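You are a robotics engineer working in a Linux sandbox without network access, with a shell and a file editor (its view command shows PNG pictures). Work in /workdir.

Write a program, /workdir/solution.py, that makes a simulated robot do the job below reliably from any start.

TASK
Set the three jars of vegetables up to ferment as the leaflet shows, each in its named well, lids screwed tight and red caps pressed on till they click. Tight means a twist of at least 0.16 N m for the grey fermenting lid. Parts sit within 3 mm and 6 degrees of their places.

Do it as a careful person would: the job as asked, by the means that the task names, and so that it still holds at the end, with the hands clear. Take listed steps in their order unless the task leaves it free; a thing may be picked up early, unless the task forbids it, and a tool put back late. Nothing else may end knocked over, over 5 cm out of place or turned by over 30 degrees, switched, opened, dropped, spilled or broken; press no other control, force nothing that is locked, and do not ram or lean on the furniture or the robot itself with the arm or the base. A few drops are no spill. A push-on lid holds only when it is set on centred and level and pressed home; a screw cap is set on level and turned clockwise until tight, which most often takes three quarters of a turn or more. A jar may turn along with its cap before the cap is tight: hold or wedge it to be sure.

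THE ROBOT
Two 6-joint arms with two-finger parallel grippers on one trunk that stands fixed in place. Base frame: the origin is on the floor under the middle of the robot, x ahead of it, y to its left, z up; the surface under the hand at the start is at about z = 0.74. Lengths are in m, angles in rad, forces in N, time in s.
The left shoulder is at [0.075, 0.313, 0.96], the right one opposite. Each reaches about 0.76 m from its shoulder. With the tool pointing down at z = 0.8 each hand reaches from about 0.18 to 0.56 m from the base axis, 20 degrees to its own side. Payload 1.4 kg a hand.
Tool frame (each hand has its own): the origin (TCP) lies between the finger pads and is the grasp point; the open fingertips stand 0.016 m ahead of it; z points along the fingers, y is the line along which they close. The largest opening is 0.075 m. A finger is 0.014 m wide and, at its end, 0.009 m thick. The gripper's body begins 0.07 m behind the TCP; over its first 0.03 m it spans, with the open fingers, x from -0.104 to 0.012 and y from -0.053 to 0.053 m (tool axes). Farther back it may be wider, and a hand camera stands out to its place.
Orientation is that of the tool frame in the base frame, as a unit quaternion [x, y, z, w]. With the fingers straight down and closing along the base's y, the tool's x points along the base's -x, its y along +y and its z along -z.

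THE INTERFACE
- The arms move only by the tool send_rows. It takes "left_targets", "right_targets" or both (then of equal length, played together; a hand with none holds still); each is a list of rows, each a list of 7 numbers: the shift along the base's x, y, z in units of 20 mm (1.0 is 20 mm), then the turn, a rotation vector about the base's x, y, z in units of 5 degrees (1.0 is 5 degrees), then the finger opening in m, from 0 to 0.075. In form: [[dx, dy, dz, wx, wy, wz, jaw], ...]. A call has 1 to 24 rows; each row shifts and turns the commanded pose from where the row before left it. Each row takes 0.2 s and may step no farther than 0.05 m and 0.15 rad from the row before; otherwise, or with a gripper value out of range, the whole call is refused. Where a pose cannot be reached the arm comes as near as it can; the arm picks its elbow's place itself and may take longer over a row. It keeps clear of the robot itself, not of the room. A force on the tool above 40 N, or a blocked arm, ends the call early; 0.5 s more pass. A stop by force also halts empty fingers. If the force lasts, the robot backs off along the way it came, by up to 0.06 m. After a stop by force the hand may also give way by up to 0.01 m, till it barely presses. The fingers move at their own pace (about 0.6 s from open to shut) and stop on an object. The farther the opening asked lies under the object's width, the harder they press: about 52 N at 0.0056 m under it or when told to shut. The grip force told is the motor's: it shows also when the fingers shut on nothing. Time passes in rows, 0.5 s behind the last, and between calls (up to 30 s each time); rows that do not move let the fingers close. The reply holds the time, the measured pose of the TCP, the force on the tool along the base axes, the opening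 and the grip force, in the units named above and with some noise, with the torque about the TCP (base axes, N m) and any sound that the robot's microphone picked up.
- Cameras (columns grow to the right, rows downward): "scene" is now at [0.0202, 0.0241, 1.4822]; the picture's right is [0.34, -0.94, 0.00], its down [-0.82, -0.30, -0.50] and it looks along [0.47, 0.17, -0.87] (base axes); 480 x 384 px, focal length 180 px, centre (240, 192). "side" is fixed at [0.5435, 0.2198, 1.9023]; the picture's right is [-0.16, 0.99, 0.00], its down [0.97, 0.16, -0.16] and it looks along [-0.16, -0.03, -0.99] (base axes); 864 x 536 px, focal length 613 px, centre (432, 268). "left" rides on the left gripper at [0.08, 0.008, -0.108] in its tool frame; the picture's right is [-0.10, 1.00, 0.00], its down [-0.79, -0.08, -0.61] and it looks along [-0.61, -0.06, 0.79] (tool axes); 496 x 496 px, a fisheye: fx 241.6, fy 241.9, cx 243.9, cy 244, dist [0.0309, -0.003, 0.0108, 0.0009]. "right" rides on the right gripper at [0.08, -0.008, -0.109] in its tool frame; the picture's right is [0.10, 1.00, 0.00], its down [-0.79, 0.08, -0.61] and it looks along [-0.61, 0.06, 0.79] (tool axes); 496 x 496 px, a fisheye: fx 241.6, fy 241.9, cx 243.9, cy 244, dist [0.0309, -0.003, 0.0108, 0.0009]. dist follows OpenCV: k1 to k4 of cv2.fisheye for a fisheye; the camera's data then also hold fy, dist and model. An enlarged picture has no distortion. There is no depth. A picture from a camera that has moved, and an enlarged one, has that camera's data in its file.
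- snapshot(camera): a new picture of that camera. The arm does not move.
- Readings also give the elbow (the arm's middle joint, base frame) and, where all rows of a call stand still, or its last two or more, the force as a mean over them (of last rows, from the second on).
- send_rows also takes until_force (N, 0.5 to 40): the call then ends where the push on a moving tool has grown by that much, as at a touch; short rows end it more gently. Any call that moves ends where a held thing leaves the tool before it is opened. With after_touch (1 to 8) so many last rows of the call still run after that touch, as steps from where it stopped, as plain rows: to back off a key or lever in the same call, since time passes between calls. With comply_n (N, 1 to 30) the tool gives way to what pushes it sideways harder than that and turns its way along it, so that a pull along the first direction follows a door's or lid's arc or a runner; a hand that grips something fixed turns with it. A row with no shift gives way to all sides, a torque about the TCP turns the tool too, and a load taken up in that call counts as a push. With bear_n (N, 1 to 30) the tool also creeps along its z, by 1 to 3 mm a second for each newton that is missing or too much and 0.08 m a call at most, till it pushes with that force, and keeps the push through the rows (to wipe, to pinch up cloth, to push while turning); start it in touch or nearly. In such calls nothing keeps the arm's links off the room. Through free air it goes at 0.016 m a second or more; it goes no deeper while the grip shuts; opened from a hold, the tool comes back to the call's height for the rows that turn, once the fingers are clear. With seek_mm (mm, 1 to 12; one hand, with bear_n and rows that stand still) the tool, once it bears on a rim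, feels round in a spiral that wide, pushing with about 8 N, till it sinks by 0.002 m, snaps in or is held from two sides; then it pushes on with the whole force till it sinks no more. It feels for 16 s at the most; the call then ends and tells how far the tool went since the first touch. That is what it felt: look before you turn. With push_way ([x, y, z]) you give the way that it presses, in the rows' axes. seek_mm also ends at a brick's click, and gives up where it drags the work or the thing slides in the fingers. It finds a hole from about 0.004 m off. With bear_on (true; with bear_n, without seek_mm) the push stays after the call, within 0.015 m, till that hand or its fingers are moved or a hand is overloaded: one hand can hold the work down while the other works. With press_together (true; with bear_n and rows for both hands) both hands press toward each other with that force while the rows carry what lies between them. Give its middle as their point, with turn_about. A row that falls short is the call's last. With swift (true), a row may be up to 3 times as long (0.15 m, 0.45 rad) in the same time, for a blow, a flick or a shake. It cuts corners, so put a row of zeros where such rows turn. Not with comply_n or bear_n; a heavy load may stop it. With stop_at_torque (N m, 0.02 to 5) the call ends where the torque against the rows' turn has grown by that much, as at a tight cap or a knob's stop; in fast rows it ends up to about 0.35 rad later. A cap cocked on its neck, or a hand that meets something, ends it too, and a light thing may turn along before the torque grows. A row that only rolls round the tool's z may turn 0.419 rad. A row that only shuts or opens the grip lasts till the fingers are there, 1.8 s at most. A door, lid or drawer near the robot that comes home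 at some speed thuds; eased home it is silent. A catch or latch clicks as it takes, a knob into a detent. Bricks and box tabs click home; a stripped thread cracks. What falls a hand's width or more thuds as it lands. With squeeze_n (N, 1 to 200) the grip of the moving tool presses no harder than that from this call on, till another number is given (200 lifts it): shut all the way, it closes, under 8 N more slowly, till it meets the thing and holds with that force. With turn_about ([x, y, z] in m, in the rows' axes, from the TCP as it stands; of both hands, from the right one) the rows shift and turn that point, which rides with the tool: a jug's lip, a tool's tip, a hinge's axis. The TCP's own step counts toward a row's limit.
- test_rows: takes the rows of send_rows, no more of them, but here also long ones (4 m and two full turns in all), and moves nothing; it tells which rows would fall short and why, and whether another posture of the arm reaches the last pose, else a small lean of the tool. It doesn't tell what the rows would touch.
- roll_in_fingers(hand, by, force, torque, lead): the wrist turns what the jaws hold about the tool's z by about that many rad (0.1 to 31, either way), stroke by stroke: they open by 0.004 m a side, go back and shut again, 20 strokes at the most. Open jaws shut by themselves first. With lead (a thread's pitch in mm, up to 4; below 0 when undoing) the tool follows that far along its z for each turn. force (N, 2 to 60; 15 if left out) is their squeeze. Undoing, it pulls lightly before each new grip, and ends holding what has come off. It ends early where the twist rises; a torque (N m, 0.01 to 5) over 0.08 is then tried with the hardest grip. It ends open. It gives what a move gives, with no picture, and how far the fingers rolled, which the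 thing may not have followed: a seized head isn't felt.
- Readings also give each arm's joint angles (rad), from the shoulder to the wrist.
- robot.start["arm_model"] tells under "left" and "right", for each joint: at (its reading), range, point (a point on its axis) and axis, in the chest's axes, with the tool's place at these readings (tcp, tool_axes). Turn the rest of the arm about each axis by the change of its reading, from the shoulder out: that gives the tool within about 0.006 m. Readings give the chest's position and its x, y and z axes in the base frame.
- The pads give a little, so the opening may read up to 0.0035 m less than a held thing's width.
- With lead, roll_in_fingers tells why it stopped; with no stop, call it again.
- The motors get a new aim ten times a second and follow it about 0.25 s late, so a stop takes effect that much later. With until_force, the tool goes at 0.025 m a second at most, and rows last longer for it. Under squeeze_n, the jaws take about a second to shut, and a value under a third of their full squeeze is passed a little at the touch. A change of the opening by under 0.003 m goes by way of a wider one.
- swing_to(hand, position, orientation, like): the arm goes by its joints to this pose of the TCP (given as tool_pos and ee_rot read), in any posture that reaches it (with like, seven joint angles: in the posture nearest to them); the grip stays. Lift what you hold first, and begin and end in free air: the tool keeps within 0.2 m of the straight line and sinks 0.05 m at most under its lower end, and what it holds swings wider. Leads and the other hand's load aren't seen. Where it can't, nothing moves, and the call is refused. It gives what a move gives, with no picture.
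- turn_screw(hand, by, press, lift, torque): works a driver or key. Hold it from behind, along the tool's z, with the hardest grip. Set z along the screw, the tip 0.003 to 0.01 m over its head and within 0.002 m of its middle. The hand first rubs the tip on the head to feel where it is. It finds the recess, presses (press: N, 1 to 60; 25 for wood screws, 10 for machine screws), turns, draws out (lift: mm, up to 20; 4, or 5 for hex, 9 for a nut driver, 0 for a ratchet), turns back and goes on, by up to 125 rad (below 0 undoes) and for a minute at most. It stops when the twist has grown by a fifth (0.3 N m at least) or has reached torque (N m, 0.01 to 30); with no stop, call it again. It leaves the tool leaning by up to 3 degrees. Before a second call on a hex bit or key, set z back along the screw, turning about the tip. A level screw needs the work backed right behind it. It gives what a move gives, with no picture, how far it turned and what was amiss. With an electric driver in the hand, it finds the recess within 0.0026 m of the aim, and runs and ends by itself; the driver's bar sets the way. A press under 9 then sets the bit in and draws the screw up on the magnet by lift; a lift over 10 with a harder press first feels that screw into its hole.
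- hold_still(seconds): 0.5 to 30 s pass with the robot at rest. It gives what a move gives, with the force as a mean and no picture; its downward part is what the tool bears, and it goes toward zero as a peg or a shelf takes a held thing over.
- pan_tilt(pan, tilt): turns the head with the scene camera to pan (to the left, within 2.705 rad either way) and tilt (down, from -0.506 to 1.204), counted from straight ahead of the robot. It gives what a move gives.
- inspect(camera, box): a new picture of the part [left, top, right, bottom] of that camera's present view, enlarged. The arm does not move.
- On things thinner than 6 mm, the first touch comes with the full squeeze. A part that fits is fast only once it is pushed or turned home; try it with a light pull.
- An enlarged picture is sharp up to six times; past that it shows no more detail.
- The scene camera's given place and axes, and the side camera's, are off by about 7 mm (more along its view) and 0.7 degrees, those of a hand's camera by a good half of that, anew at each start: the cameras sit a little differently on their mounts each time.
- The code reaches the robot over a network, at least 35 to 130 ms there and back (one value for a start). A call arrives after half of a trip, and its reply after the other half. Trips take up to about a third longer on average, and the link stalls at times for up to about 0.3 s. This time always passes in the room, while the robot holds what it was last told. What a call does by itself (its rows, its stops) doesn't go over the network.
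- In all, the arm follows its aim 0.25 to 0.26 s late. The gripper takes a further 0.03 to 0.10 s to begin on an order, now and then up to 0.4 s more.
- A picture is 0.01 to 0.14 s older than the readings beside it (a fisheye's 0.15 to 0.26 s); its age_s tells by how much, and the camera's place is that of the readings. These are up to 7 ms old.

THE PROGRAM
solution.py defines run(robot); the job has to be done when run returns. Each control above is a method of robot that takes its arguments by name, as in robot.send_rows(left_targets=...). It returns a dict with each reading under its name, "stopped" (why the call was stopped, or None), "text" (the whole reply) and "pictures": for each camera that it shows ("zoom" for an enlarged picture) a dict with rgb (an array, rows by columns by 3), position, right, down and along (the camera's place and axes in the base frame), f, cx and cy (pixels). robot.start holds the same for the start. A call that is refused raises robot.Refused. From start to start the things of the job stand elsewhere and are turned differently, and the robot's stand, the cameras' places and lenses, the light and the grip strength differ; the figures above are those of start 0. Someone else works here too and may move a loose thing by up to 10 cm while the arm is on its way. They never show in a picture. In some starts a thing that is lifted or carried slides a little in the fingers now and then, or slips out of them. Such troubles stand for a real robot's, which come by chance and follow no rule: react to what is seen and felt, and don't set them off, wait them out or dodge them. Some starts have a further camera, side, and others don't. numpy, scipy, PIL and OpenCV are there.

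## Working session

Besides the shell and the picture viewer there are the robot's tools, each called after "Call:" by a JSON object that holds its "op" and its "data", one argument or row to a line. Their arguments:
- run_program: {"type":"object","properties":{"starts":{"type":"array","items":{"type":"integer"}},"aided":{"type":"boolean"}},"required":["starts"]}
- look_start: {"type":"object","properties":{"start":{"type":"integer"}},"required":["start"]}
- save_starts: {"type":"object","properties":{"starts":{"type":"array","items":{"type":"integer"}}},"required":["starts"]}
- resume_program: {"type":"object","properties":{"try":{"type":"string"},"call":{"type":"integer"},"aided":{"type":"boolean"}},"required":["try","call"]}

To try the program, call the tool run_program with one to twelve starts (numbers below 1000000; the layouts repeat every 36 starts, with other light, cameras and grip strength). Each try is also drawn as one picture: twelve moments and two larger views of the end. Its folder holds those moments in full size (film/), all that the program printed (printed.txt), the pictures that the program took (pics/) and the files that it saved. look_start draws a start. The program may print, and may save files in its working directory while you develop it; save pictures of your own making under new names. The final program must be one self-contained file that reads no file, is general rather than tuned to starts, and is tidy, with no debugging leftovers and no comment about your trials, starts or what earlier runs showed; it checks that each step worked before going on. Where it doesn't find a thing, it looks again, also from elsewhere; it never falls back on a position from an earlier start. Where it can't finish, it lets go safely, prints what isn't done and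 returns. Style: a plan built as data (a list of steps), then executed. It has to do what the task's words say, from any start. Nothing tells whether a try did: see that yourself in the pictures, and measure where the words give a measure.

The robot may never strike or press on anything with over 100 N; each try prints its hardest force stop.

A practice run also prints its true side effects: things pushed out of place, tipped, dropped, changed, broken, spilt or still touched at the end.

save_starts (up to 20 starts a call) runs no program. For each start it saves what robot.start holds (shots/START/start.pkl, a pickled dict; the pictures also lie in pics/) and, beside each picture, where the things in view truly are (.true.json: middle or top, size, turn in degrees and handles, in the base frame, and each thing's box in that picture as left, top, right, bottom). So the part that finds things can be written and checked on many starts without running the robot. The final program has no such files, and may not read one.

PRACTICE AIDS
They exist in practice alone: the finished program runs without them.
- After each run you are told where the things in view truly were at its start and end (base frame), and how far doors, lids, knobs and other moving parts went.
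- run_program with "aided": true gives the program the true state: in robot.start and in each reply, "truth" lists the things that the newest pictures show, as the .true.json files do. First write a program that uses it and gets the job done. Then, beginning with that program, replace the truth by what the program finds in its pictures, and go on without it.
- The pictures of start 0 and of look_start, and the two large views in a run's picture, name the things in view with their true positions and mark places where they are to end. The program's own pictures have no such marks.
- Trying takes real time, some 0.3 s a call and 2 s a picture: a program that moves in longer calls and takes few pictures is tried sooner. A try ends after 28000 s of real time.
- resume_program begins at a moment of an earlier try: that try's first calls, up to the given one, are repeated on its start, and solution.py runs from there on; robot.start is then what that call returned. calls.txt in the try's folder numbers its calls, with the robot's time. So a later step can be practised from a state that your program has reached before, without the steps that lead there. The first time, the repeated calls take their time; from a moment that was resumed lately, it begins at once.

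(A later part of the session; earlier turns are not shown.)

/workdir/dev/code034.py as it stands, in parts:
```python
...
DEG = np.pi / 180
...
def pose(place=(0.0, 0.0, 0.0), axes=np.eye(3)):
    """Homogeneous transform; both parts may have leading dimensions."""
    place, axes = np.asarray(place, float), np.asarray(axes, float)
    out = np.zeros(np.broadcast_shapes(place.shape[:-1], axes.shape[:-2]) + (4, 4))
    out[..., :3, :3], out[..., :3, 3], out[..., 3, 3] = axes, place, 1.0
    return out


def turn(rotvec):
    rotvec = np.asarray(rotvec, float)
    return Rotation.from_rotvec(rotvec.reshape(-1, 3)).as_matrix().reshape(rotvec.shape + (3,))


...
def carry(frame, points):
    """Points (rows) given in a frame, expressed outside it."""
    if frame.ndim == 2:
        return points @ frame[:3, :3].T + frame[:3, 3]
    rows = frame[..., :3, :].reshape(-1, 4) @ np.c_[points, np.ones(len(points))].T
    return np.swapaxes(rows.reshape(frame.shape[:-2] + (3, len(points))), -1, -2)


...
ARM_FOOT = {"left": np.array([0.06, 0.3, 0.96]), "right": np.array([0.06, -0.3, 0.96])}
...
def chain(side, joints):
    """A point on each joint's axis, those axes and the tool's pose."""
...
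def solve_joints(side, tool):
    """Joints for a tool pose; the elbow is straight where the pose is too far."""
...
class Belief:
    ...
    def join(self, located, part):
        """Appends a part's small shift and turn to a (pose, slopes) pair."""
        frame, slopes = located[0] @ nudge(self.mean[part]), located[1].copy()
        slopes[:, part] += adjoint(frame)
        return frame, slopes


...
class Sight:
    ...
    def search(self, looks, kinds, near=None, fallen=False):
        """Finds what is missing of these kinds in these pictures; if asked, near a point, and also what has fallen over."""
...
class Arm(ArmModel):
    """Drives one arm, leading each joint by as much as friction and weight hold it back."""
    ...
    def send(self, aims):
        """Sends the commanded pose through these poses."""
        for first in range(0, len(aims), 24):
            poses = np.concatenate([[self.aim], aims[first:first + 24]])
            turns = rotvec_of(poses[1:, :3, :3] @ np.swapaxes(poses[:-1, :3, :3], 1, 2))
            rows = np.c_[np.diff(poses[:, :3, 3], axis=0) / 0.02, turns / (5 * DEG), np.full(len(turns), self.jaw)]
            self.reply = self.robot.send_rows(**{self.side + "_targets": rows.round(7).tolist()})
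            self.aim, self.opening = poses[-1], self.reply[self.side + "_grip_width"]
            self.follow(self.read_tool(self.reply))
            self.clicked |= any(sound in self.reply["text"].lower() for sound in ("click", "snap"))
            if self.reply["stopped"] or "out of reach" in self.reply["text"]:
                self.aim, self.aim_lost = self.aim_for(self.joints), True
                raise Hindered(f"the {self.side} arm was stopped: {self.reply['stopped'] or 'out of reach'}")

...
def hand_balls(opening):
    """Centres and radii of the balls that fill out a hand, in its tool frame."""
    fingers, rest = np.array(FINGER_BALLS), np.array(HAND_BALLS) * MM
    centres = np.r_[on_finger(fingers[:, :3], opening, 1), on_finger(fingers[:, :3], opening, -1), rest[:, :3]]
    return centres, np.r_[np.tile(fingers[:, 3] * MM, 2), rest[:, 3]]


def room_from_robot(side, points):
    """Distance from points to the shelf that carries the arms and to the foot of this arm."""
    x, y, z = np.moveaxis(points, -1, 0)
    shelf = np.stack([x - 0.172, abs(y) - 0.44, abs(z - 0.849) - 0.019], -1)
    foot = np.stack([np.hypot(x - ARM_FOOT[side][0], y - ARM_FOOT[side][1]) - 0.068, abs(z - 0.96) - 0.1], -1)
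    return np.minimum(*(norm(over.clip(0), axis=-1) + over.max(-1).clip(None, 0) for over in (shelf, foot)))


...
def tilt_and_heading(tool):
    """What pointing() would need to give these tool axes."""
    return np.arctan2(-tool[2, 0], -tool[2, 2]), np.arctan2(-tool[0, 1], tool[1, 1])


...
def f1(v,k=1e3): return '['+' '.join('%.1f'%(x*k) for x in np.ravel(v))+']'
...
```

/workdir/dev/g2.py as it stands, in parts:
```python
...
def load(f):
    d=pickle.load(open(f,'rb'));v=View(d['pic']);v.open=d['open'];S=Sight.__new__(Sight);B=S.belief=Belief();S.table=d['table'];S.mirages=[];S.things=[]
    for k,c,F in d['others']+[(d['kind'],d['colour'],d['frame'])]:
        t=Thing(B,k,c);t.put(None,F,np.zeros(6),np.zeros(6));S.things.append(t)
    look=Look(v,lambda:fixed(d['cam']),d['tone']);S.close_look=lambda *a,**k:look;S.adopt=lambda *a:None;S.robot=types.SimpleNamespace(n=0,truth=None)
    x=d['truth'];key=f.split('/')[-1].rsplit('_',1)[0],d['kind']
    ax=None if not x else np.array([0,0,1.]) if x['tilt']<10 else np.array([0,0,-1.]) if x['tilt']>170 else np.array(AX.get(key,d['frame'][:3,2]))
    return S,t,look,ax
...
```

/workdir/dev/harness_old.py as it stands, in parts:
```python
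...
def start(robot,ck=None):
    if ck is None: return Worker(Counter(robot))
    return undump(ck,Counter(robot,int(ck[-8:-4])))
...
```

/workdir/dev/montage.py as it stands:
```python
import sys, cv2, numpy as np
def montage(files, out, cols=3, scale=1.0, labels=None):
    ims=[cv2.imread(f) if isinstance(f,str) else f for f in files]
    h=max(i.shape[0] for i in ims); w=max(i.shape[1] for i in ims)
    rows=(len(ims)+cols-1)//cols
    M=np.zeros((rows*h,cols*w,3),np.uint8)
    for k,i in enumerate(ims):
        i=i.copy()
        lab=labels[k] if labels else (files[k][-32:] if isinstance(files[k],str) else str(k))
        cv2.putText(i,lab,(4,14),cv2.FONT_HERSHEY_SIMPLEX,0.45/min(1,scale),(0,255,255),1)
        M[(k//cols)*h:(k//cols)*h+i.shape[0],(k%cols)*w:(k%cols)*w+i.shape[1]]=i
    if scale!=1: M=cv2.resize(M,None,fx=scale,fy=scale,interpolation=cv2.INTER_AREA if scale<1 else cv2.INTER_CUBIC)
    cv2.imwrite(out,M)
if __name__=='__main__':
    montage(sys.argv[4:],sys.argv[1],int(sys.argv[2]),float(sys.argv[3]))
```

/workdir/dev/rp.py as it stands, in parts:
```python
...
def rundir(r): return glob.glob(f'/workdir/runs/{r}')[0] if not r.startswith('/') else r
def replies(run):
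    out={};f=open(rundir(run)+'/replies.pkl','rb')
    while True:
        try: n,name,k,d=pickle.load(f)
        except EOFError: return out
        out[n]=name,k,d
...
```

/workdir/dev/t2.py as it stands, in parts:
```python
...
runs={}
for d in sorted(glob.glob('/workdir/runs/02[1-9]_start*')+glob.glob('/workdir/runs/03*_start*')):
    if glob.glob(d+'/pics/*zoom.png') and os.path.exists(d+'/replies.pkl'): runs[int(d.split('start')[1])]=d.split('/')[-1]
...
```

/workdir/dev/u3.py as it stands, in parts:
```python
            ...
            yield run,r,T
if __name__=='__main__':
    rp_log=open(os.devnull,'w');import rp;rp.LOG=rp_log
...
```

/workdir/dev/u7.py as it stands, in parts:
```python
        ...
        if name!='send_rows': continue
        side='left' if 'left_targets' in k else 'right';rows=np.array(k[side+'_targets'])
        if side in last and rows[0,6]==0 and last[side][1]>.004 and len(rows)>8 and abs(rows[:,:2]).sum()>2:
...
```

View /workdir/runs/034_start29/film.png

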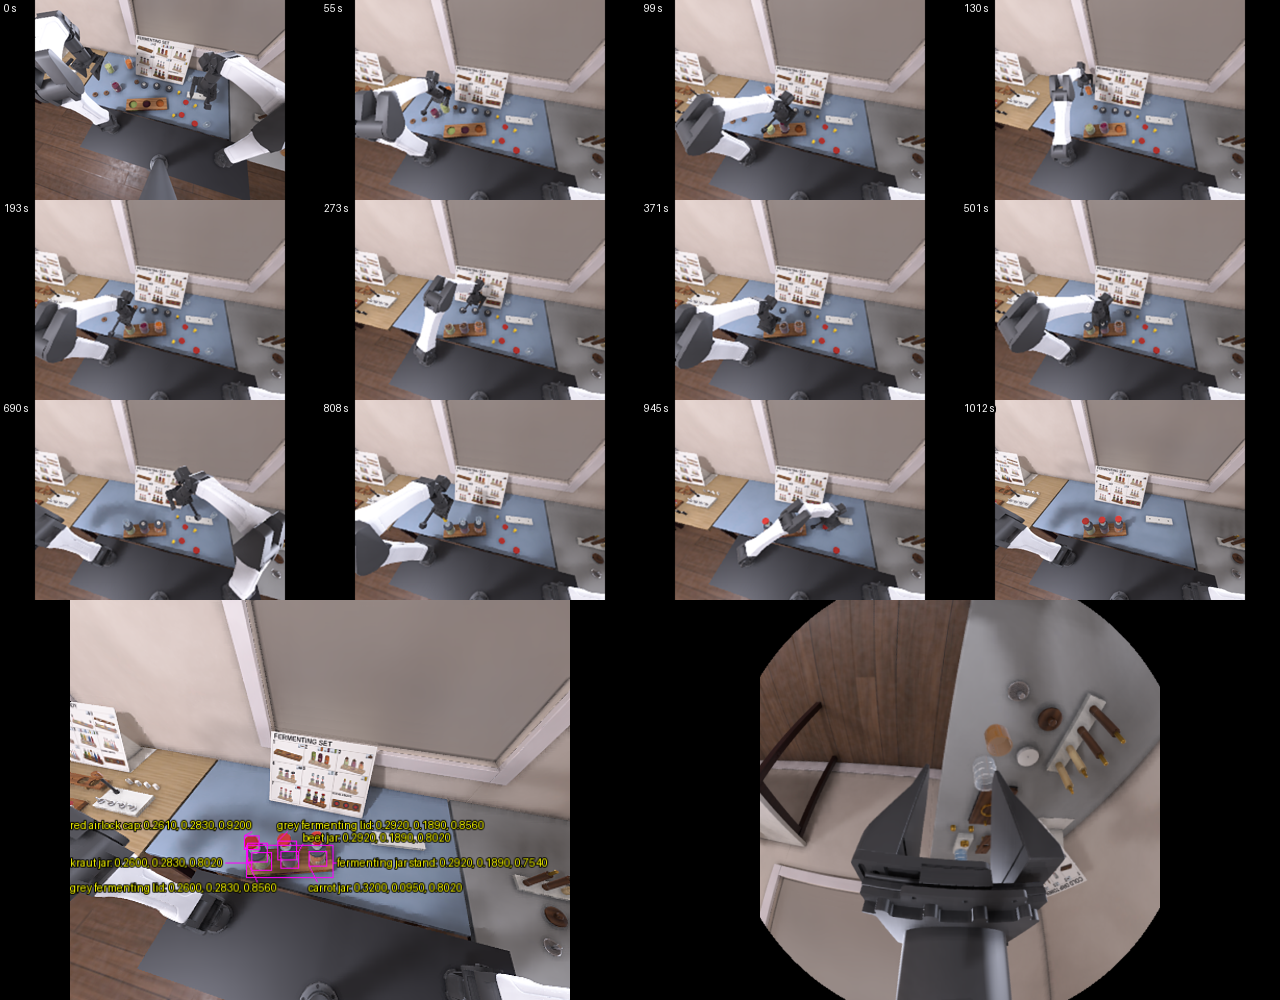

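```bash
cd /workdir/runs/034_start29 && awk '/STEP lid for the kraut/{p=1} /STEP lid for the beet/{p=0} p' log.txt | cut -c1-200
```

```text
STEP lid for the kraut  try 0 call 172 cpu 42 wall 293
PICK lid left at[476.7 171.2 753.9] cost 0.06 tilt 15 short 0.0 place False
  drv 173 l n15 at[476.0 174.0 803.4] miss[2.0 1.9 0.5] F[-2.9 -0.2 0.9] Tz -0.01 w 74.9  
  look 174 sta:0.70 lid:0.93 lid:0.98 lid:0.94 flo:0.99 
  look 175 lid:0.78[-0.2 0.2 0.5] 
  drv 176 l n7 at[473.0 170.0 762.0] miss[-1.1 -2.1 0.4] F[-1.0 -0.5 0.0] Tz 0.07 w 74.9  
  look 177 lid:0.78[-1.6 -2.3 0.8] 
  drv 178 l n1 at[475.7 171.7 760.5] miss[1.8 -0.5 0.9] F[-3.6 0.9 0.0] Tz 0.00 w 74.9  
  drv 179 l n1 at[473.4 172.5 759.1] miss[-0.5 0.4 -0.5] F[-0.4 -0.1 0.2] Tz -0.03 w 74.9  
  grip 180 (0.0,) -> 58.4 f 59.1 moved[-0.5 0.2 -0.2]
  drv 181 l n5 at[470.4 173.0 783.0] miss[-2.4 0.5 -1.0] F[0.4 -0.1 -1.8] Tz 0.02 w 58.4  
  drv 182 l n23 at[258.6 288.9 899.1] miss[1.0 2.0 -0.4] F[2.0 -0.5 0.4] Tz 0.00 w 58.4  
  look 183 sta:0.82 lid:0.92 wei:0.80 wei:0.76 wei:0.46 lid:0.88 flo:0.85 jar:0.71 jar:0.85 wel:0.84 wel:0.85 jar:0.86 wel:0.51 
  look 184 jar:0.87[-1.0 -0.0 0.7] lid:0.93[0.0 0.1 0.2] 
  drv 185 l n6 at[256.8 287.8 877.7] miss[-0.4 -0.5 -0.8] F[0.4 -0.5 0.7] Tz -0.01 w 58.4  
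  look 186 jar:0.94[-0.6 -1.1 -0.0] lid:0.90[0.1 0.0 0.0] 
  drv 187 l n3 at[258.6 287.8 866.9] miss[0.2 -0.2 -0.6] F[-2.0 1.1 -1.1] Tz 0.03 w 58.4 p0  foot 847.7 true [] jar []
  drv 188 l n10 at[255.8 288.3 864.8] miss[-1.4 0.2 0.5] F[0.4 0.7 1.0] Tz -0.01 w 57.9 p0  foot 845.9 true [] jar []
  drv 189 l n3 at[254.6 287.5 864.2] miss[-1.1 -0.7 -0.6] F[0.3 1.2 9.4] Tz 0.05 w 57.9 p8  foot 845.3 true [] jar []
  drv 190 l n1 at[255.1 287.7 864.4] miss[0.5 0.1 0.2] F[0.3 0.6 5.4] Tz 0.02 w 57.9 p0  foot 845.5 true [] jar []
   TEXT 191 left hand out of reach, approached as far as the arm can: row 1 (row 1: the arm would meet the robot's body; short by 0.004 m and 0.017 rad)
  drv 191 l n2 at[254.9 287.9 864.0] miss[-0.1 -0.1 -0.4] F[0.7 1.8 10.7] Tz -0.00 w 57.9 p14  foot 845.1 true [] jar []
TROUBLE Hindered('the left arm was stopped: out of reach') at ['fit:2374', 'drive_home:2306', 'screw_down:2274', 'drive:1322', 'send:1272']
PRINT lid for the kraut: the left arm was stopped: out of reach
STEP lid for the kraut (recover) try 1 call 191 cpu 46 wall 326
  grip 192 (0.0,) -> 57.9 f 60.2 moved[0.4 -0.2 -0.1]
  grip 193 (0.07289999999999999,) -> 73.2 f 0.0 moved[0.8 0.1 0.7]
  drv 194 l n9 at[248.2 286.5 906.3] miss[-7.9 -1.2 -3.2] F[0.4 1.2 -0.4] Tz -0.01 w 73.2  
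  drv 196 l n30 at[93.3 623.0 1015.8] miss[-0.1 -1.1 0.1] F[-0.4 -2.6 -2.0] Tz 0.07 w 73.2  
  look 198 lea:0.94[-0.2 -0.2 0.3] sta:0.96[0.0 0.0 0.0] rac:0.96[0.0 -0.1 0.0] 
  look 204 rac:1.00 cap:0.90 cap:1.00 cap:1.00 flo:1.00 flo:1.00 flo:1.00 lid:0.86 air:0.82 air:0.86 
  look 204 lea:0.95 sta:0.94 wel:0.78 wel:0.88 wel:0.85 jar:0.73 jar:0.81 cap:1.00 flo:1.00 flo:1.00 wei:0.84 wei:0.87 lid:0.88 lid:0.87 lid:0.97 
  look 204 sta:0.95 wel:0.90 lid:0.98 
  look 204 lea:1.00 rac:0.98 cap:0.98 flo:1.00 flo:1.00 air:0.78 air:0.86 
  look 204 lea:0.89 flo:1.00 lid:0.92 lid:0.95 
  look 204 lea:0.92 lid:0.95 
  SURVEY missing []
STEP lid for the kraut  try 1 call 204 cpu 50 wall 340
PICK lid left at[260.0 290.1 858.8] cost 0.16 tilt 15 short 0.0 place False
  drv 206 l n35 at[262.6 291.9 907.8] miss[4.0 -0.9 0.5] F[1.2 -0.8 0.6] Tz 0.02 w 73.2  
  look 207 sta:0.94 lid:0.92 wei:0.61 wei:0.55 lid:0.94 lid:0.93 wel:0.84 jar:0.62 
  drv 208 l n2 at[259.1 292.3 908.0] miss[0.9 0.1 -0.1] F[2.1 0.0 0.1] Tz -0.01 w 73.2  
  drv 209 l n9 at[257.8 291.9 866.7] miss[-0.6 -0.2 -0.8] F[0.8 -0.5 0.7] Tz 0.05 w 73.2  
  look 210 lid:0.77[0.1 -0.2 -0.2] 
  drv 211 l n1 at[257.8 292.2 864.5] miss[-0.8 0.1 -1.0] F[-0.7 0.0 -0.7] Tz 0.00 w 73.2  
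  grip 212 (0.0,) -> 58.3 f 59.7 moved[0.7 0.4 -0.1]
  drv 213 l n10 at[255.9 292.1 863.8] miss[-1.0 1.5 -0.9] F[0.7 0.3 13.1] Tz -0.23 w 58.3 p14  foot 845.2 true [] jar []
  drv 214 l n3 at[255.9 292.4 864.1] miss[-0.0 0.3 0.2] F[2.3 -1.1 7.8] Tz 0.00 w 58.3 p8  foot 845.5 true [] jar []
  drv 215 l n1 at[256.9 292.0 864.9] miss[0.9 -0.4 0.8] F[2.4 0.7 0.1] Tz 0.01 w 58.3 p0  foot 846.3 true [] jar []
  drv 216 l n11 at[259.0 294.1 863.3] miss[-0.2 0.6 -1.1] F[-0.3 -1.9 18.1] Tz 0.05 w 58.3 p14  foot 844.8 true [] jar []
  drv 217 l n10 at[260.2 292.0 863.0] miss[-1.3 -1.0 -1.1] F[-1.4 0.2 9.9] Tz 0.05 w 58.3 p14  foot 844.4 true [] jar []
  drv 218 l n3 at[260.1 291.9 863.8] miss[-1.4 -1.1 -0.3] F[1.1 0.5 0.6] Tz 0.06 w 58.3 p0  foot 845.2 true [] jar []
  grip 219 (0.075,) -> 75.1 f 0.0 moved[0.1 0.0 0.1]
  drv 221 l n40 at[257.3 287.0 866.4] miss[-1.2 -0.7 1.3] F[1.1 -0.3 0.9] Tz 0.00 w 75.1  
  look 222 lid:0.83[-0.3 -0.3 0.2] 
  drv 223 l n1 at[258.5 288.9 863.9] miss[-0.7 0.8 -1.3] F[-2.0 -0.3 -0.8] Tz -0.00 w 75.1  
  drv 224 l n1 at[259.3 287.6 866.1] miss[0.2 -0.5 0.9] F[1.4 -0.4 0.2] Tz -0.01 w 75.1  
  grip 225 (0.0,) -> 58.1 f 59.9 moved[0.7 -0.1 0.1]
  drv 226 l n1 at[260.2 287.7 866.1] miss[0.2 0.2 -0.1] F[-2.0 0.6 0.9] Tz -0.00 w 58.1 p0  foot 845.2 true [] jar []
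  drv 227 l n11 at[258.1 288.3 864.8] miss[-0.1 -0.2 -0.9] F[-1.8 -0.1 12.5] Tz 0.05 w 58.1 p14  foot 843.8 true [] jar []
  drv 228 l n11 at[257.1 290.4 864.5] miss[-0.8 -0.1 -0.8] F[-0.3 0.4 13.1] Tz 0.10 w 58.1 p14  foot 843.5 true [] jar []
  drv 229 l n11 at[258.0 292.2 864.0] miss[-1.3 0.4 -0.8] F[0.7 -0.1 9.1] Tz 0.05 w 58.1 p14  foot 843.1 true [] jar []
  drv 230 l n10 at[259.9 292.1 863.3] miss[-1.1 0.5 -1.2] F[0.4 -0.3 14.7] Tz 0.05 w 58.1 p14  foot 842.3 true [] jar []
  drv 231 l n3 at[260.9 292.0 864.3] miss[-0.1 0.3 -0.2] F[0.0 0.5 0.3] Tz 0.03 w 58.1 p0  foot 843.3 true [] jar []
  grip 232 (0.075,) -> 74.9 f 0.1 moved[0.3 -0.6 0.0]
  drv 234 l n37 at[260.7 289.7 863.0] miss[0.0 2.1 0.0] F[-1.3 0.8 -0.3] Tz -0.04 w 74.9  
  look 235 lid:0.85[-0.1 -0.1 -0.1] 
  drv 236 l n1 at[260.3 287.3 863.5] miss[1.4 0.5 0.6] F[2.8 0.1 0.7] Tz 0.03 w 74.9  
  drv 237 l n1 at[257.9 286.8 862.3] miss[-1.1 0.1 -0.5] F[2.2 0.5 -0.6] Tz 0.03 w 74.9  
  grip 238 (0.0,) -> 57.8 f 59.4 moved[0.8 -0.1 0.3]
  drv 239 l n1 at[258.6 286.8 862.6] miss[0.0 0.0 0.0] F[0.1 0.2 1.3] Tz -0.01 w 57.8 p0  foot 843.2 true [] jar []
  drv 240 l n6 at[256.7 287.3 858.8] miss[-0.8 0.3 -3.6] F[0.9 -0.5 21.0] Tz 0.04 w 57.7 p30  foot 839.4 true [] jar []
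  drv 241 l n6 at[255.5 287.1 858.2] miss[-1.0 -0.6 -3.9] F[0.0 1.4 21.6] Tz 0.09 w 57.7 p30  foot 838.8 true [] jar []
  drv 242 l n6 at[255.9 287.9 857.8] miss[0.0 -0.9 -4.2] F[1.3 0.6 20.1] Tz 0.27 w 57.7 p30  foot 838.3 true [] jar []
   TEXT 243 left hand out of reach, approached as far as the arm can: row 3 (row 3: the arm would meet the robot's body; short by 0.0 m and 0.087 rad)
  drv 243 l n4 at[255.7 288.1 857.9] miss[0.0 -1.4 -3.9] F[1.0 1.0 20.2] Tz 0.30 w 57.7 p30  foot 838.4 true [] jar []
TROUBLE Hindered('the left arm was stopped: out of reach') at ['fit:2374', 'drive_home:2306', 'screw_down:2274', 'drive:1322', 'send:1272']
PRINT lid for the kraut: the left arm was stopped: out of reach
STEP lid for the kraut (recover) try 2 call 243 cpu 52 wall 412
  grip 244 (0.0,) -> 57.7 f 59.7 moved[0.1 -0.1 0.0]
  grip 245 (0.0727,) -> 72.9 f 0.0 moved[-13.5 2.1 -4.5]
   TEXT 246 left hand out of reach, approached as far as the arm can: row 1 (row 1: the arm would meet the robot's body; short by 0.014 m and 0.07 rad)
  drv 246 l n10 at[242.2 290.0 853.3] miss[-0.2 -0.0 -45.3] F[0.4 0.5 0.7] Tz 0.02 w 72.9  
TROUBLE Hindered('the left arm was stopped: out of reach') at ['recover:2409', 'free_hand:2402', 'rise:1363', 'glide:1356', 'drive:1322', 'send:1272']
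PRINT lid for the kraut: the left arm was stopped: out of reach
STEP lid for the kraut (recover) try 3 call 246 cpu 52 wall 414
  drv 247 l n10 at[238.0 289.1 897.2] miss[-4.3 -0.8 -1.0] F[-2.4 1.2 -0.4] Tz 0.02 w 72.9  
  drv 249 l n30 at[94.0 621.8 1014.7] miss[0.3 -2.7 -1.0] F[-0.8 -1.2 -1.6] Tz 0.05 w 72.9  
  look 251 lea:1.00[-3.2 -0.5 5.4] sta:0.92[0.0 -0.9 -0.0] rac:0.96[-0.6 0.3 -0.1] 
  look 257 rac:1.00 cap:0.91 cap:1.00 cap:0.98 flo:0.97 flo:1.00 flo:1.00 lid:0.56[2.1 -4.6 -0.0] air:0.83 air:0.83 
  look 257 lea:0.97 sta:0.92 wel:0.90 wel:0.93 wel:0.77 jar:0.45 jar:0.73 jar:0.79 cap:1.00 flo:1.00 flo:1.00 wei:0.79 wei:0.88 lid:0.88 lid:0.91[-2.1 4.5 -0.3] lid:0.99[5.0 1.1 2.5] 
  look 257 sta:0.99 wel:0.90 lid:0.92 
  look 257 lea:1.00 rac:0.99 cap:0.98 flo:1.00 flo:1.00 air:0.78 air:0.85 
  look 257 lea:1.00 flo:1.00 lid:0.92 lid:0.94 
  look 257 lea:0.87 lid:0.96 
  SURVEY missing []
STEP lid for the kraut  try 3 call 257 cpu 56 wall 426
PICK lid left at[262.6 289.4 854.3] cost 0.25 tilt 15 short 0.0 place False
  drv 259 l n37 at[264.5 285.9 953.3] miss[2.0 -0.7 0.4] F[2.0 0.9 1.0] Tz 0.01 w 72.9  
  look 260 sta:0.90 wei:0.95 lid:0.88 lid:0.87 jar:0.68 wel:0.83 wel:0.87 
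  drv 261 l n6 at[263.1 285.7 901.5] miss[0.7 -0.9 -1.5] F[0.2 -0.2 -0.3] Tz 0.02 w 72.9  
  look 262 sta:0.91 wei:0.97 lid:0.90 lid:0.93 jar:0.79 wel:0.86 wel:0.84 
  drv 263 l n9 at[264.2 286.0 862.8] miss[1.7 -0.7 0.3] F[0.2 0.1 1.0] Tz 0.00 w 72.9  
  look 264 lid:0.85[-0.4 -0.8 1.2] 
  drv 265 l n1 at[264.0 286.6 861.5] miss[1.3 0.3 0.6] F[-0.5 0.1 0.1] Tz 0.01 w 72.9  
  drv 266 l n1 at[264.2 286.7 861.5] miss[1.5 0.4 0.7] F[-0.4 -0.2 -0.4] Tz -0.00 w 72.9  
  drv 267 l n1 at[264.2 286.4 862.0] miss[1.5 0.1 1.2] F[0.9 0.2 -0.6] Tz 0.02 w 72.9  
  grip 268 (0.0,) -> 58.3 f 60.1 moved[-0.6 -0.0 0.3]
  drv 269 l n4 at[263.0 285.5 861.6] miss[-1.3 -1.0 -1.0] F[-2.4 0.3 14.1] Tz -0.29 w 58.3 p14  foot 840.5 true [] jar []
  drv 270 l n3 at[262.5 284.9 861.6] miss[-0.4 -0.5 -0.0] F[0.1 -0.1 11.8] Tz -0.04 w 58.3 p8  foot 840.5 true [] jar []
  drv 271 l n1 at[262.0 285.0 862.1] miss[-0.5 0.1 0.5] F[1.9 -0.9 6.3] Tz 0.00 w 58.3 p0  foot 841.0 true [] jar []
  drv 272 l n1 at[261.5 284.9 862.4] miss[-0.5 -0.1 0.3] F[1.8 -0.4 3.0] Tz 0.03 w 58.3 p0  foot 841.3 true [] jar []
  drv 273 l n11 at[257.8 286.1 861.7] miss[-1.6 0.6 -0.4] F[1.8 -1.4 17.5] Tz 0.38 w 58.2 p14  foot 840.6 true [] jar []
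  drv 274 l n6 at[255.0 286.7 858.2] miss[-3.8 0.1 -3.7] F[-0.2 -0.7 22.1] Tz 0.31 w 58.2 p30  foot 837.1 true [] jar []
  drv 275 l n3 at[259.4 286.2 862.8] miss[0.6 -0.5 0.9] F[0.4 -0.5 -3.0] Tz 0.03 w 58.2 p0  foot 841.7 true [] jar []
  grip 276 (0.0744,) -> 74.1 f 0.0 moved[-0.2 0.4 -0.3]
  drv 277 l n10 at[259.2 287.1 915.6] miss[0.0 0.5 0.2] F[-0.1 0.2 -0.2] Tz -0.03 w 74.1  
  look 278 jar:0.96[-0.9 -0.5 0.2] lid:0.86[-0.4 -0.1 -0.1] 
```

```bash
cd /workdir/dev && cat src/30_belief.py | sed -n 60,175p; cat t7.py; cat rp.py
```

```text
class Thing:
    """Something on the table, on another thing or in a hand."""

    def __init__(self, belief, kind, colour=None):
        self.belief, self.kind, self.colour, self.shape = belief, kind, colour or kind, SHAPES[kind]
        self.part = belief.add(np.zeros(6))
        self.parent, self.pivot, self.rest = None, np.eye(4), np.eye(4)
        self.known, self.home, self.play = False, False, np.zeros(6)
        self.last_seen, self.match, self.strayed = np.zeros(3), 1.0, False
        self.conviction = 1.04    # how much better another stance must fit before it is believed

    def put(self, parent, seat, spread, play, pivot=None):
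        """Takes it to be at seat in the parent's frame, to within spread, or play if it is disturbed.

        Both are about pivot, in that frame's axes.
        """
        self.parent, self.known, self.home, self.play = parent, True, False, play
        self.pivot = pose(seat[:3, 3] if pivot is None else pivot)
        self.rest = inverse(self.pivot) @ seat
        self.belief.loosen(self.part, spread, keep=0.0)

    def locate(self):
        base = self.parent.locate() if self.parent else fixed(np.eye(4))
        return shifted(self.belief.join(shifted(base, self.pivot), self.part), self.rest)

    @property
    def frame(self):
        return self.locate()[0]

    @property
    def middle(self):
        return (self.frame @ [0, 0, self.shape.height / 2, 1])[:3]

    def is_known(self):
        return self.known and (not isinstance(self.parent, Thing) or self.parent.is_known())

    def in_hand(self):
        return isinstance(self.parent, ArmModel)

    def is_loose(self):
        return self.known and self.parent is None and not self.shape.prism


class ArmModel:
    """Where a hand and its camera truly are, given the motors' readings."""

    WANDER, FOOT_SPREAD = spreads(1.2, 1.2, 0.25, 0.25), spreads(8, 8, 0.6)
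    USUAL_LEVERS = np.array([0.0, 0.42, 0.26, 0.03, 0.0, 0.0])

    def __init__(self, belief, side, start):
        self.belief, self.side = belief, side
        self.offsets = belief.add(np.full(6, 0.045))
        self.flex = belief.add([0.0, 0.04, 0.06, 0.06, 0.06, 0.0])
        self.foot = belief.add(self.FOOT_SPREAD)
        self.wander = belief.add(self.WANDER)
        self.mount = belief.add(spreads(4, 9, 0.4, 0.4))
        self.camera_in_tool = inverse(self.read_tool(start)) @ View(start["pictures"][side]).told
        self.joints = solve_joints(side, self.read_tool(start))
        self.opening = start[side + "_grip_width"]

    def read_tool(self, reply):
        axes = Rotation.from_quat(reply[self.side + "_ee_rot"]).as_matrix()
        return pose(reply[self.side + "_tool_pos"], axes)

    def follow(self, told_tool):
        """Takes a new reading; what the model leaves out changes with the way gone."""
        joints = solve_joints(self.side, told_tool)
        keep = np.exp(-norm(joints - self.joints))
        self.belief.loosen(self.wander, self.WANDER * np.sqrt(1 - keep ** 2), keep)
        self.joints = joints

    def levers(self, joints):
        """The lever of the hand's weight about each joint, less the usual one."""
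        points, axes, tool = chain(self.side, joints)
        mass = (tool @ [-0.04, 0, -0.1, 1])[..., None, :3]
        return (axes * np.cross(UP, mass - points)).sum(-1) - self.USUAL_LEVERS

    def bent(self, joints):
        return self.belief.mean[self.offsets] + self.belief.mean[self.flex] * self.levers(joints)

    def foot_error(self):
        foot = pose(ARM_FOOT[self.side])
        return shifted(self.belief.join(fixed(foot), self.foot), inverse(foot))

    def links_at(self, joints):
        """True joint points and tool pose for these readings."""
        foot = self.foot_error()[0]
        points, _, tool = chain(self.side, joints + self.bent(joints))
        return carry(foot, points), foot @ tool @ nudge(self.belief.mean[self.wander])

    def joints_for(self, tool):
        """Readings at which the tool truly has this pose."""
        plain = inverse(self.foot_error()[0]) @ tool @ inverse(nudge(self.belief.mean[self.wander]))
        true = solve_joints(self.side, plain)
        joints = true - self.bent(true - self.bent(true - self.belief.mean[self.offsets]))
        joints[..., 2] = np.where(true[..., 2] < FOREARM_BEND + 0.1, 0.0, joints[..., 2])
        return joints

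    def locate(self, joints=None):
        joints = self.joints if joints is None else joints
        foot, slopes = self.foot_error()
        points, axes, tool = chain(self.side, joints + self.bent(joints))
        slopes[:, self.offsets] = adjoint(foot) @ np.c_[np.cross(points, axes), axes].T
        slopes[:, self.flex] = slopes[:, self.offsets] * self.levers(joints)
        return self.belief.join((foot @ tool, slopes), self.wander)

    def locate_camera(self):
        return self.belief.join(shifted(self.locate(), self.camera_in_tool), self.mount)

    @property
    def frame(self):
        return self.locate()[0]


from t5 import *
for a in sys.argv[1:]:
    run,n,kind=a.split(':');W,plan=restore(run,int(n));t0=time.time();step=W.next_step(plan)
    things=[t for t in W.sight.all(kind) if t.is_loose()]
    for t in things: print(f1(t.middle),f1(t.frame[:3,2],1),[(k[0].side[0],k[2].grasp,k[2].short,float(round(v[0].min(),2))) for k,v in W.planner.picks(t).items()])
    m=W.planner.best_move(things,W.base_of(kind,step.vegetable));print(a,show(m),'askew %.0f'%(np.arcsin(m.grasp[2,1])/DEG),'%.0f s'%(time.time()-t0))
"""offline: load sources + harness, replay a run from a checkpoint"""
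import glob,os,json,pickle,types
os.environ.setdefault('OMP_NUM_THREADS','1')
for _f in [os.environ['CODE']] if 'CODE' in os.environ else sorted(glob.glob('/workdir/dev/src/*.py'))+['/workdir/dev/harness.py']: exec(compile(open(_f).read(),_f,'exec'))
from montage import montage
WRITE_OV=False
class Refused(Exception): pass
class End(BaseException): pass
def rundir(r): return glob.glob(f'/workdir/runs/{r}')[0] if not r.startswith('/') else r
def replies(run):
    out={};f=open(rundir(run)+'/replies.pkl','rb')
    while True:
        try: n,name,k,d=pickle.load(f)
        except EOFError: return out
        out[n]=name,k,d
def picfiles(run,R=None):
    R=R or replies(run);fs=sorted((f for f in glob.glob(rundir(run)+'/pics/*.png') if '/000_' not in f),key=lambda f:int(f.split('/')[-1].split('_')[0]))
    ns=[n for n in R if R[n][0] in('snapshot','inspect')];assert len(fs)==len(ns),(len(fs),len(ns));return dict(zip(ns,fs))
class Replay:
    Refused=Refused
    def __init__(s,run,n=0,until=10**9): s.run=rundir(run);s.start=pickle.load(open(s.run+'/start.pkl','rb'));s.R=replies(run);s.n=n;s.until=until;s.files=picfiles(run,s.R)
    def reply(s,n):
        name,k,d=s.R[n];d=dict(d);d['pictures']={c:dict(p,rgb=cv2.imread(s.files[n])[:,:,::-1].copy()) for c,p in d['pictures'].items() if name in('snapshot','inspect')};return d
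    def __getattr__(s,name):
        if name.startswith('__'): raise AttributeError(name)
        def f(**k):
            if s.n>=s.until or s.n+1 not in s.R: raise End('end')
            if s.R[s.n+1][0]!=name: raise End(f'diverged at {s.n+1}: {name} vs {s.R[s.n+1][0]}')
            s.n+=1;return s.reply(s.n)
        return f
def checkpoints(run): return sorted(int(f[-8:-4]) for f in glob.glob(rundir(run)+'/ck_*.pkl'))
def restore(run,n,until=10**9):
    return undump(f'{rundir(run)}/ck_{n:04d}.pkl',Counter(Replay(run,n,until),n))
def replay(run,until,frm=None,quiet=False):
    """worker just before call until+1"""
    global LOG
    n=max(c for c in checkpoints(run) if c<=(until-1 if frm is None else frm));W,plan=restore(run,n,until);old=LOG
    if quiet: LOG=open(os.devnull,'w')
    try:
        while step:=W.next_step(plan): W.attempt(step)
    except End as e:
        if str(e)!='end': print(e)
    LOG=old;return W
_restore=restore
def restore(*a,**k):
    W,plan=_restore(*a,**k)
    for t in W.sight.things:
        t.shape=SHAPES[t.kind]
        if not hasattr(t,'strayed'): t.strayed=not t.known and bool(t.last_seen.any())
    W.sight.mirages=[m for m in W.sight.mirages if not isinstance(m[0],str)]
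    return W,plan
```

```bash
cd /workdir/dev && cat > w1.py <<'EOF'
from rp import *
import re
def commanded(run):
    R=replies(run);st=pickle.load(open(rundir(run)+'/start.pkl','rb'))
    aim={s:pose(st[s+'_tool_pos'],Rotation.from_quat(st[s+'_ee_rot']).as_matrix()) for s in ARM_FOOT}
    for n,(name,k,d) in R.items():
        if name!='send_rows': continue
        s='left' if 'left_targets' in k else 'right';out=[]
        m=re.search(r'row (\d+): ([^;]*); short by ([\d.]+) m and ([\d.]+) rad',d['text'])
        for i,r in enumerate(k[s+'_targets']):
            r=np.array(r);a=pose(aim[s][:3,3]+r[:3]*.02,turn(r[3:6]*5*DEG)@aim[s][:3,:3]);out.append((a,r[6]))
            if m and i+1==int(m[1]): break
            aim[s]=a
        yield n,s,out,m,d
if __name__=='__main__':
  for run in sys.argv[1:]:
    for n,s,out,m,d in commanded(run):
        g=[]
        for a,j in out:
            b,r=hand_balls(.058);x=room_from_robot(s,carry(a,b))-r;g.append((x.min(),x.argmin()))
        if min(g)[0]<.008 or m: print(run,n,s,' '.join('%.1f'%(x*1e3) for x,i in g),min(g)[1],len(b),m and m[0],f1(out[-1][0][:3,3]),f1(tilt_and_heading(out[-1][0]),1/DEG))
EOF
python w1.py 034_start29; grep -l "meet the robot" ../runs/*/log.txt; cat truths.py | head -30
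```

```text
034_start29 191 left 5.4 60 61 row 1: the arm would meet the robot's body; short by 0.004 m and 0.017 rad [246.2 282.5 861.0] [12.6 11.4]
034_start29 243 left 16.1 9.9 3.9 60 61 row 3: the arm would meet the robot's body; short by 0.0 m and 0.087 rad [246.9 284.3 857.5] [11.1 8.3]
034_start29 246 left -0.4 60 61 row 1: the arm would meet the robot's body; short by 0.014 m and 0.07 rad [232.8 286.5 856.6] [8.3 11.3]
../runs/018_start1/log.txt
../runs/018_start2/log.txt
../runs/034_start29/log.txt
import glob,pickle,re,numpy as np,os
from rp import replies
T={}
if os.path.exists('/workdir/dev/truths.pkl'): T=pickle.load(open('/workdir/dev/truths.pkl','rb'))
else:
    for d in glob.glob('/workdir/runs/02[1-9]_start*')+glob.glob('/workdir/runs/030_start*'):
        L=int(d.split('start')[1])%36
        if L in T or not os.path.exists(d+'/replies.pkl'): continue
        o={}
        for n,(name,k,r) in replies(d).items():
            if n<14 and r.get('pictures'):
                for x in r.get('truth') or []: o[tuple(np.round(x['centre'],2))]=(x['name'].split()[-1],np.array(x['centre']))
        if o: T[L]=list(o.values())
    K='stand jar weight airlock float jar weight airlock float jar weight airlock float lid cap lid'.split()
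    P={18:'395 208 366 558 412 687 613 -120 371 -171 528 322 388 432 443 -93 292 -36 532 419 521 596 423 8 434 -199 301 434 502 -279 534 218',
    19:'349 260 520 509 375 587 330 -185 371 -102 498 646 345 513 571 -240 288 -115 670 568 262 603 421 -120 317 -232 479 349 342 -35 460 138',
    20:'389 278 448 720 286 509 612 -26 282 -186 434 599 496 496 344 -198 274 -130 365 497 326 640 461 -152 271 230 513 341 513 257 492 151',
    21:'442 263 455 489 365 467 507 -95 345 262 493 609 417 765 524 71 567 291 725 607 577 429 498 -257 399 -46 391 592 346 53 444 36',
    22:'369 174 472 453 393 596 659 -134 513 -300 523 350 362 444 372 -364 724 -216 519 574 574 470 765 -154 583 36 523 239 436 -171 495 143',
    23:'330 284 372 722 337 525 449 53 484 -261 537 482 536 598 365 91 640 12 452 603 327 631 419 -186 468 -37 445 507 407 -14 483 294',
    24:'415 81 441 462 520 363 696 -158 483 -271 428 330 336 377 509 -154 643 -152 647 446 417 544 560 -383 671 -251 572 271 441 -334 574 172',
    25:'343 306 483 794 358 510 467 42 679 40 342 703 574 732 669 -20 295 -114 571 619 374 580 351 -56 420 -152 467 440 325 70 533 349'}
    Z=dict(stand=.754,jar=.792,weight=.755,airlock=.774,float=.755,lid=.754,cap=.746)
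    for L,s in P.items(): T[L]=[(k,np.r_[p/1e3,Z[k]]) for k,p in zip(K,np.array(s.split(),float).reshape(-1,2))]
    pickle.dump(T,open('/workdir/dev/truths.pkl','wb'))
```

```bash
cd /workdir/dev && cat > w2.py <<'EOF'
from w1 import *
from multiprocessing import Pool
def one(run):
    try:
        best=(1,0,0);low=[]
        for n,s,out,m,d in commanded(run):
            if m or d['stopped']: break
            b,r=hand_balls(.058);x=room_from_robot(s,carry(np.array([a for a,j in out]),b))-r
            best=min(best,(x.min(),n,x.min(0).argmin()))
        return run.split('/')[-1],round(best[0]*1e3,1),best[1],int(best[2])
    except Exception as e: return run,999,repr(e),0
runs=[r for r in sorted(glob.glob('/workdir/runs/02[5-9]_*')+glob.glob('/workdir/runs/03*')) if os.path.exists(r+'/replies.pkl')]
for x in sorted(Pool(4).map(one,runs),key=lambda x:x[1])[:20]: print(x)
EOF
nproc; python w2.py
```

```text
2
('034_start29', np.float64(9.6), 189, 60)
('034_start26', np.float64(10.3), 493, 60)
('034_start33', np.float64(10.3), 325, 37)
('025_start10', np.float64(10.4), 146, 60)
('030_start10', np.float64(10.4), 147, 60)
('033_start61', np.float64(10.9), 93, 60)
('032_start19', np.float64(11.1), 120, 60)
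('026_start36', np.float64(11.2), 92, 60)
('030_start46', np.float64(11.2), 132, 60)
('026_start5', np.float64(11.4), 143, 60)
('028_start2', np.float64(11.6), 111, 60)
('030_start149', np.float64(11.7), 142, 60)
('026_start11', np.float64(11.8), 413, 60)
('029_start5', np.float64(11.8), 248, 50)
('031_start19', np.float64(12.2), 94, 60)
('034_start32', np.float64(12.4), 140, 60)
('026_start14', np.float64(12.5), 492, 60)
('028_start1', np.float64(12.6), 259, 38)
('031_start25', np.float64(13.1), 93, 60)
('032_start25', np.float64(13.1), 94, 60)
```

```bash
cd /workdir/dev && cat > w3.py <<'EOF'
from w1 import *
X=[];Y=[];P=[]
for run in sys.argv[1:]:
  for n,s,out,m,d in commanded(run):
    if s!='left': continue
    T=pose(d[s+'_tool_pos'],Rotation.from_quat(d[s+'_ee_rot']).as_matrix());q=solve_joints(s,T);c=solve_joints(s,out[-1][0])
    p,a,t=chain(s,q);J=np.c_[np.cross(a,t[:3,3]-p),a];tau=J@np.r_[d[s+'_wrist_force'],d[s+'_torque']]
    X.append(tau);Y.append(c-q);P.append(q)
X,Y,P=map(np.array,(X,Y,P))
for j in range(6):
    k=np.polyfit(X[:,j],Y[:,j],1);print(j,'K',-1/k[0],'off',k[1]/DEG,'rms before',Y[:,j].std()/DEG,'after',(Y[:,j]-np.polyval(k,X[:,j])).std()/DEG,'with mine',(Y[:,j]+X[:,j]/Arm.STIFFNESS[j]).std()/DEG)
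EOF
python w3.py 034_start30; python w3.py 034_start27
```

```text
0 K 5611.035645108603 off -0.2075421505821464 rms before 0.16820651874009865 after 0.16819327324634167 with mine 0.17229472853118033
1 K 352.9581008802592 off -0.23350252732927518 rms before 0.4268756092903734 after 0.31189908806629135 with mine 0.3182521577692879
2 K 581.7782585048064 off 0.11448980396908272 rms before 0.4016623597976931 after 0.37817338592364785 with mine 0.4019427616467719
3 K 472.7051915239081 off 0.09544264278139873 rms before 0.6225297194693693 after 0.620150040717198 with mine 2.177918553400226
4 K -2646.0497665872717 off 0.06620674938051987 rms before 0.3269727128903617 after 0.32696411012794485 with mine 0.6188081734891229
5 K 9.200755258872876 off -0.2890712746037693 rms before 0.6384952718007153 after 0.4326284346483829 with mine 0.4383321330294209
0 K 2117.804925299769 off -0.19551203120234878 rms before 0.1271478395160203 after 0.12701229468173647 with mine 0.13189762302007618
1 K 329.8981493342539 off 0.09505104233652409 rms before 0.5186631913724656 after 0.3560050025228319 with mine 0.3597673064932144
2 K 753.6844396669746 off -0.14782769084586378 rms before 0.5073443010841233 after 0.493625428994896 with mine 0.527989236753332
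3 K -631.1713088943952 off -0.11221258456772365 rms before 0.6706089551881469 after 0.6693733363174528 with mine 2.281319234916943
4 K 203.0574989869397 off 0.22814777428161973 rms before 0.36051948529708044 after 0.35943282001892546 with mine 0.5722860761691837
5 K 8.69031856053347 off -0.10096749140305966 rms before 0.6415037252352999 after 0.4321230042759763 with mine 0.43405542536618524
```

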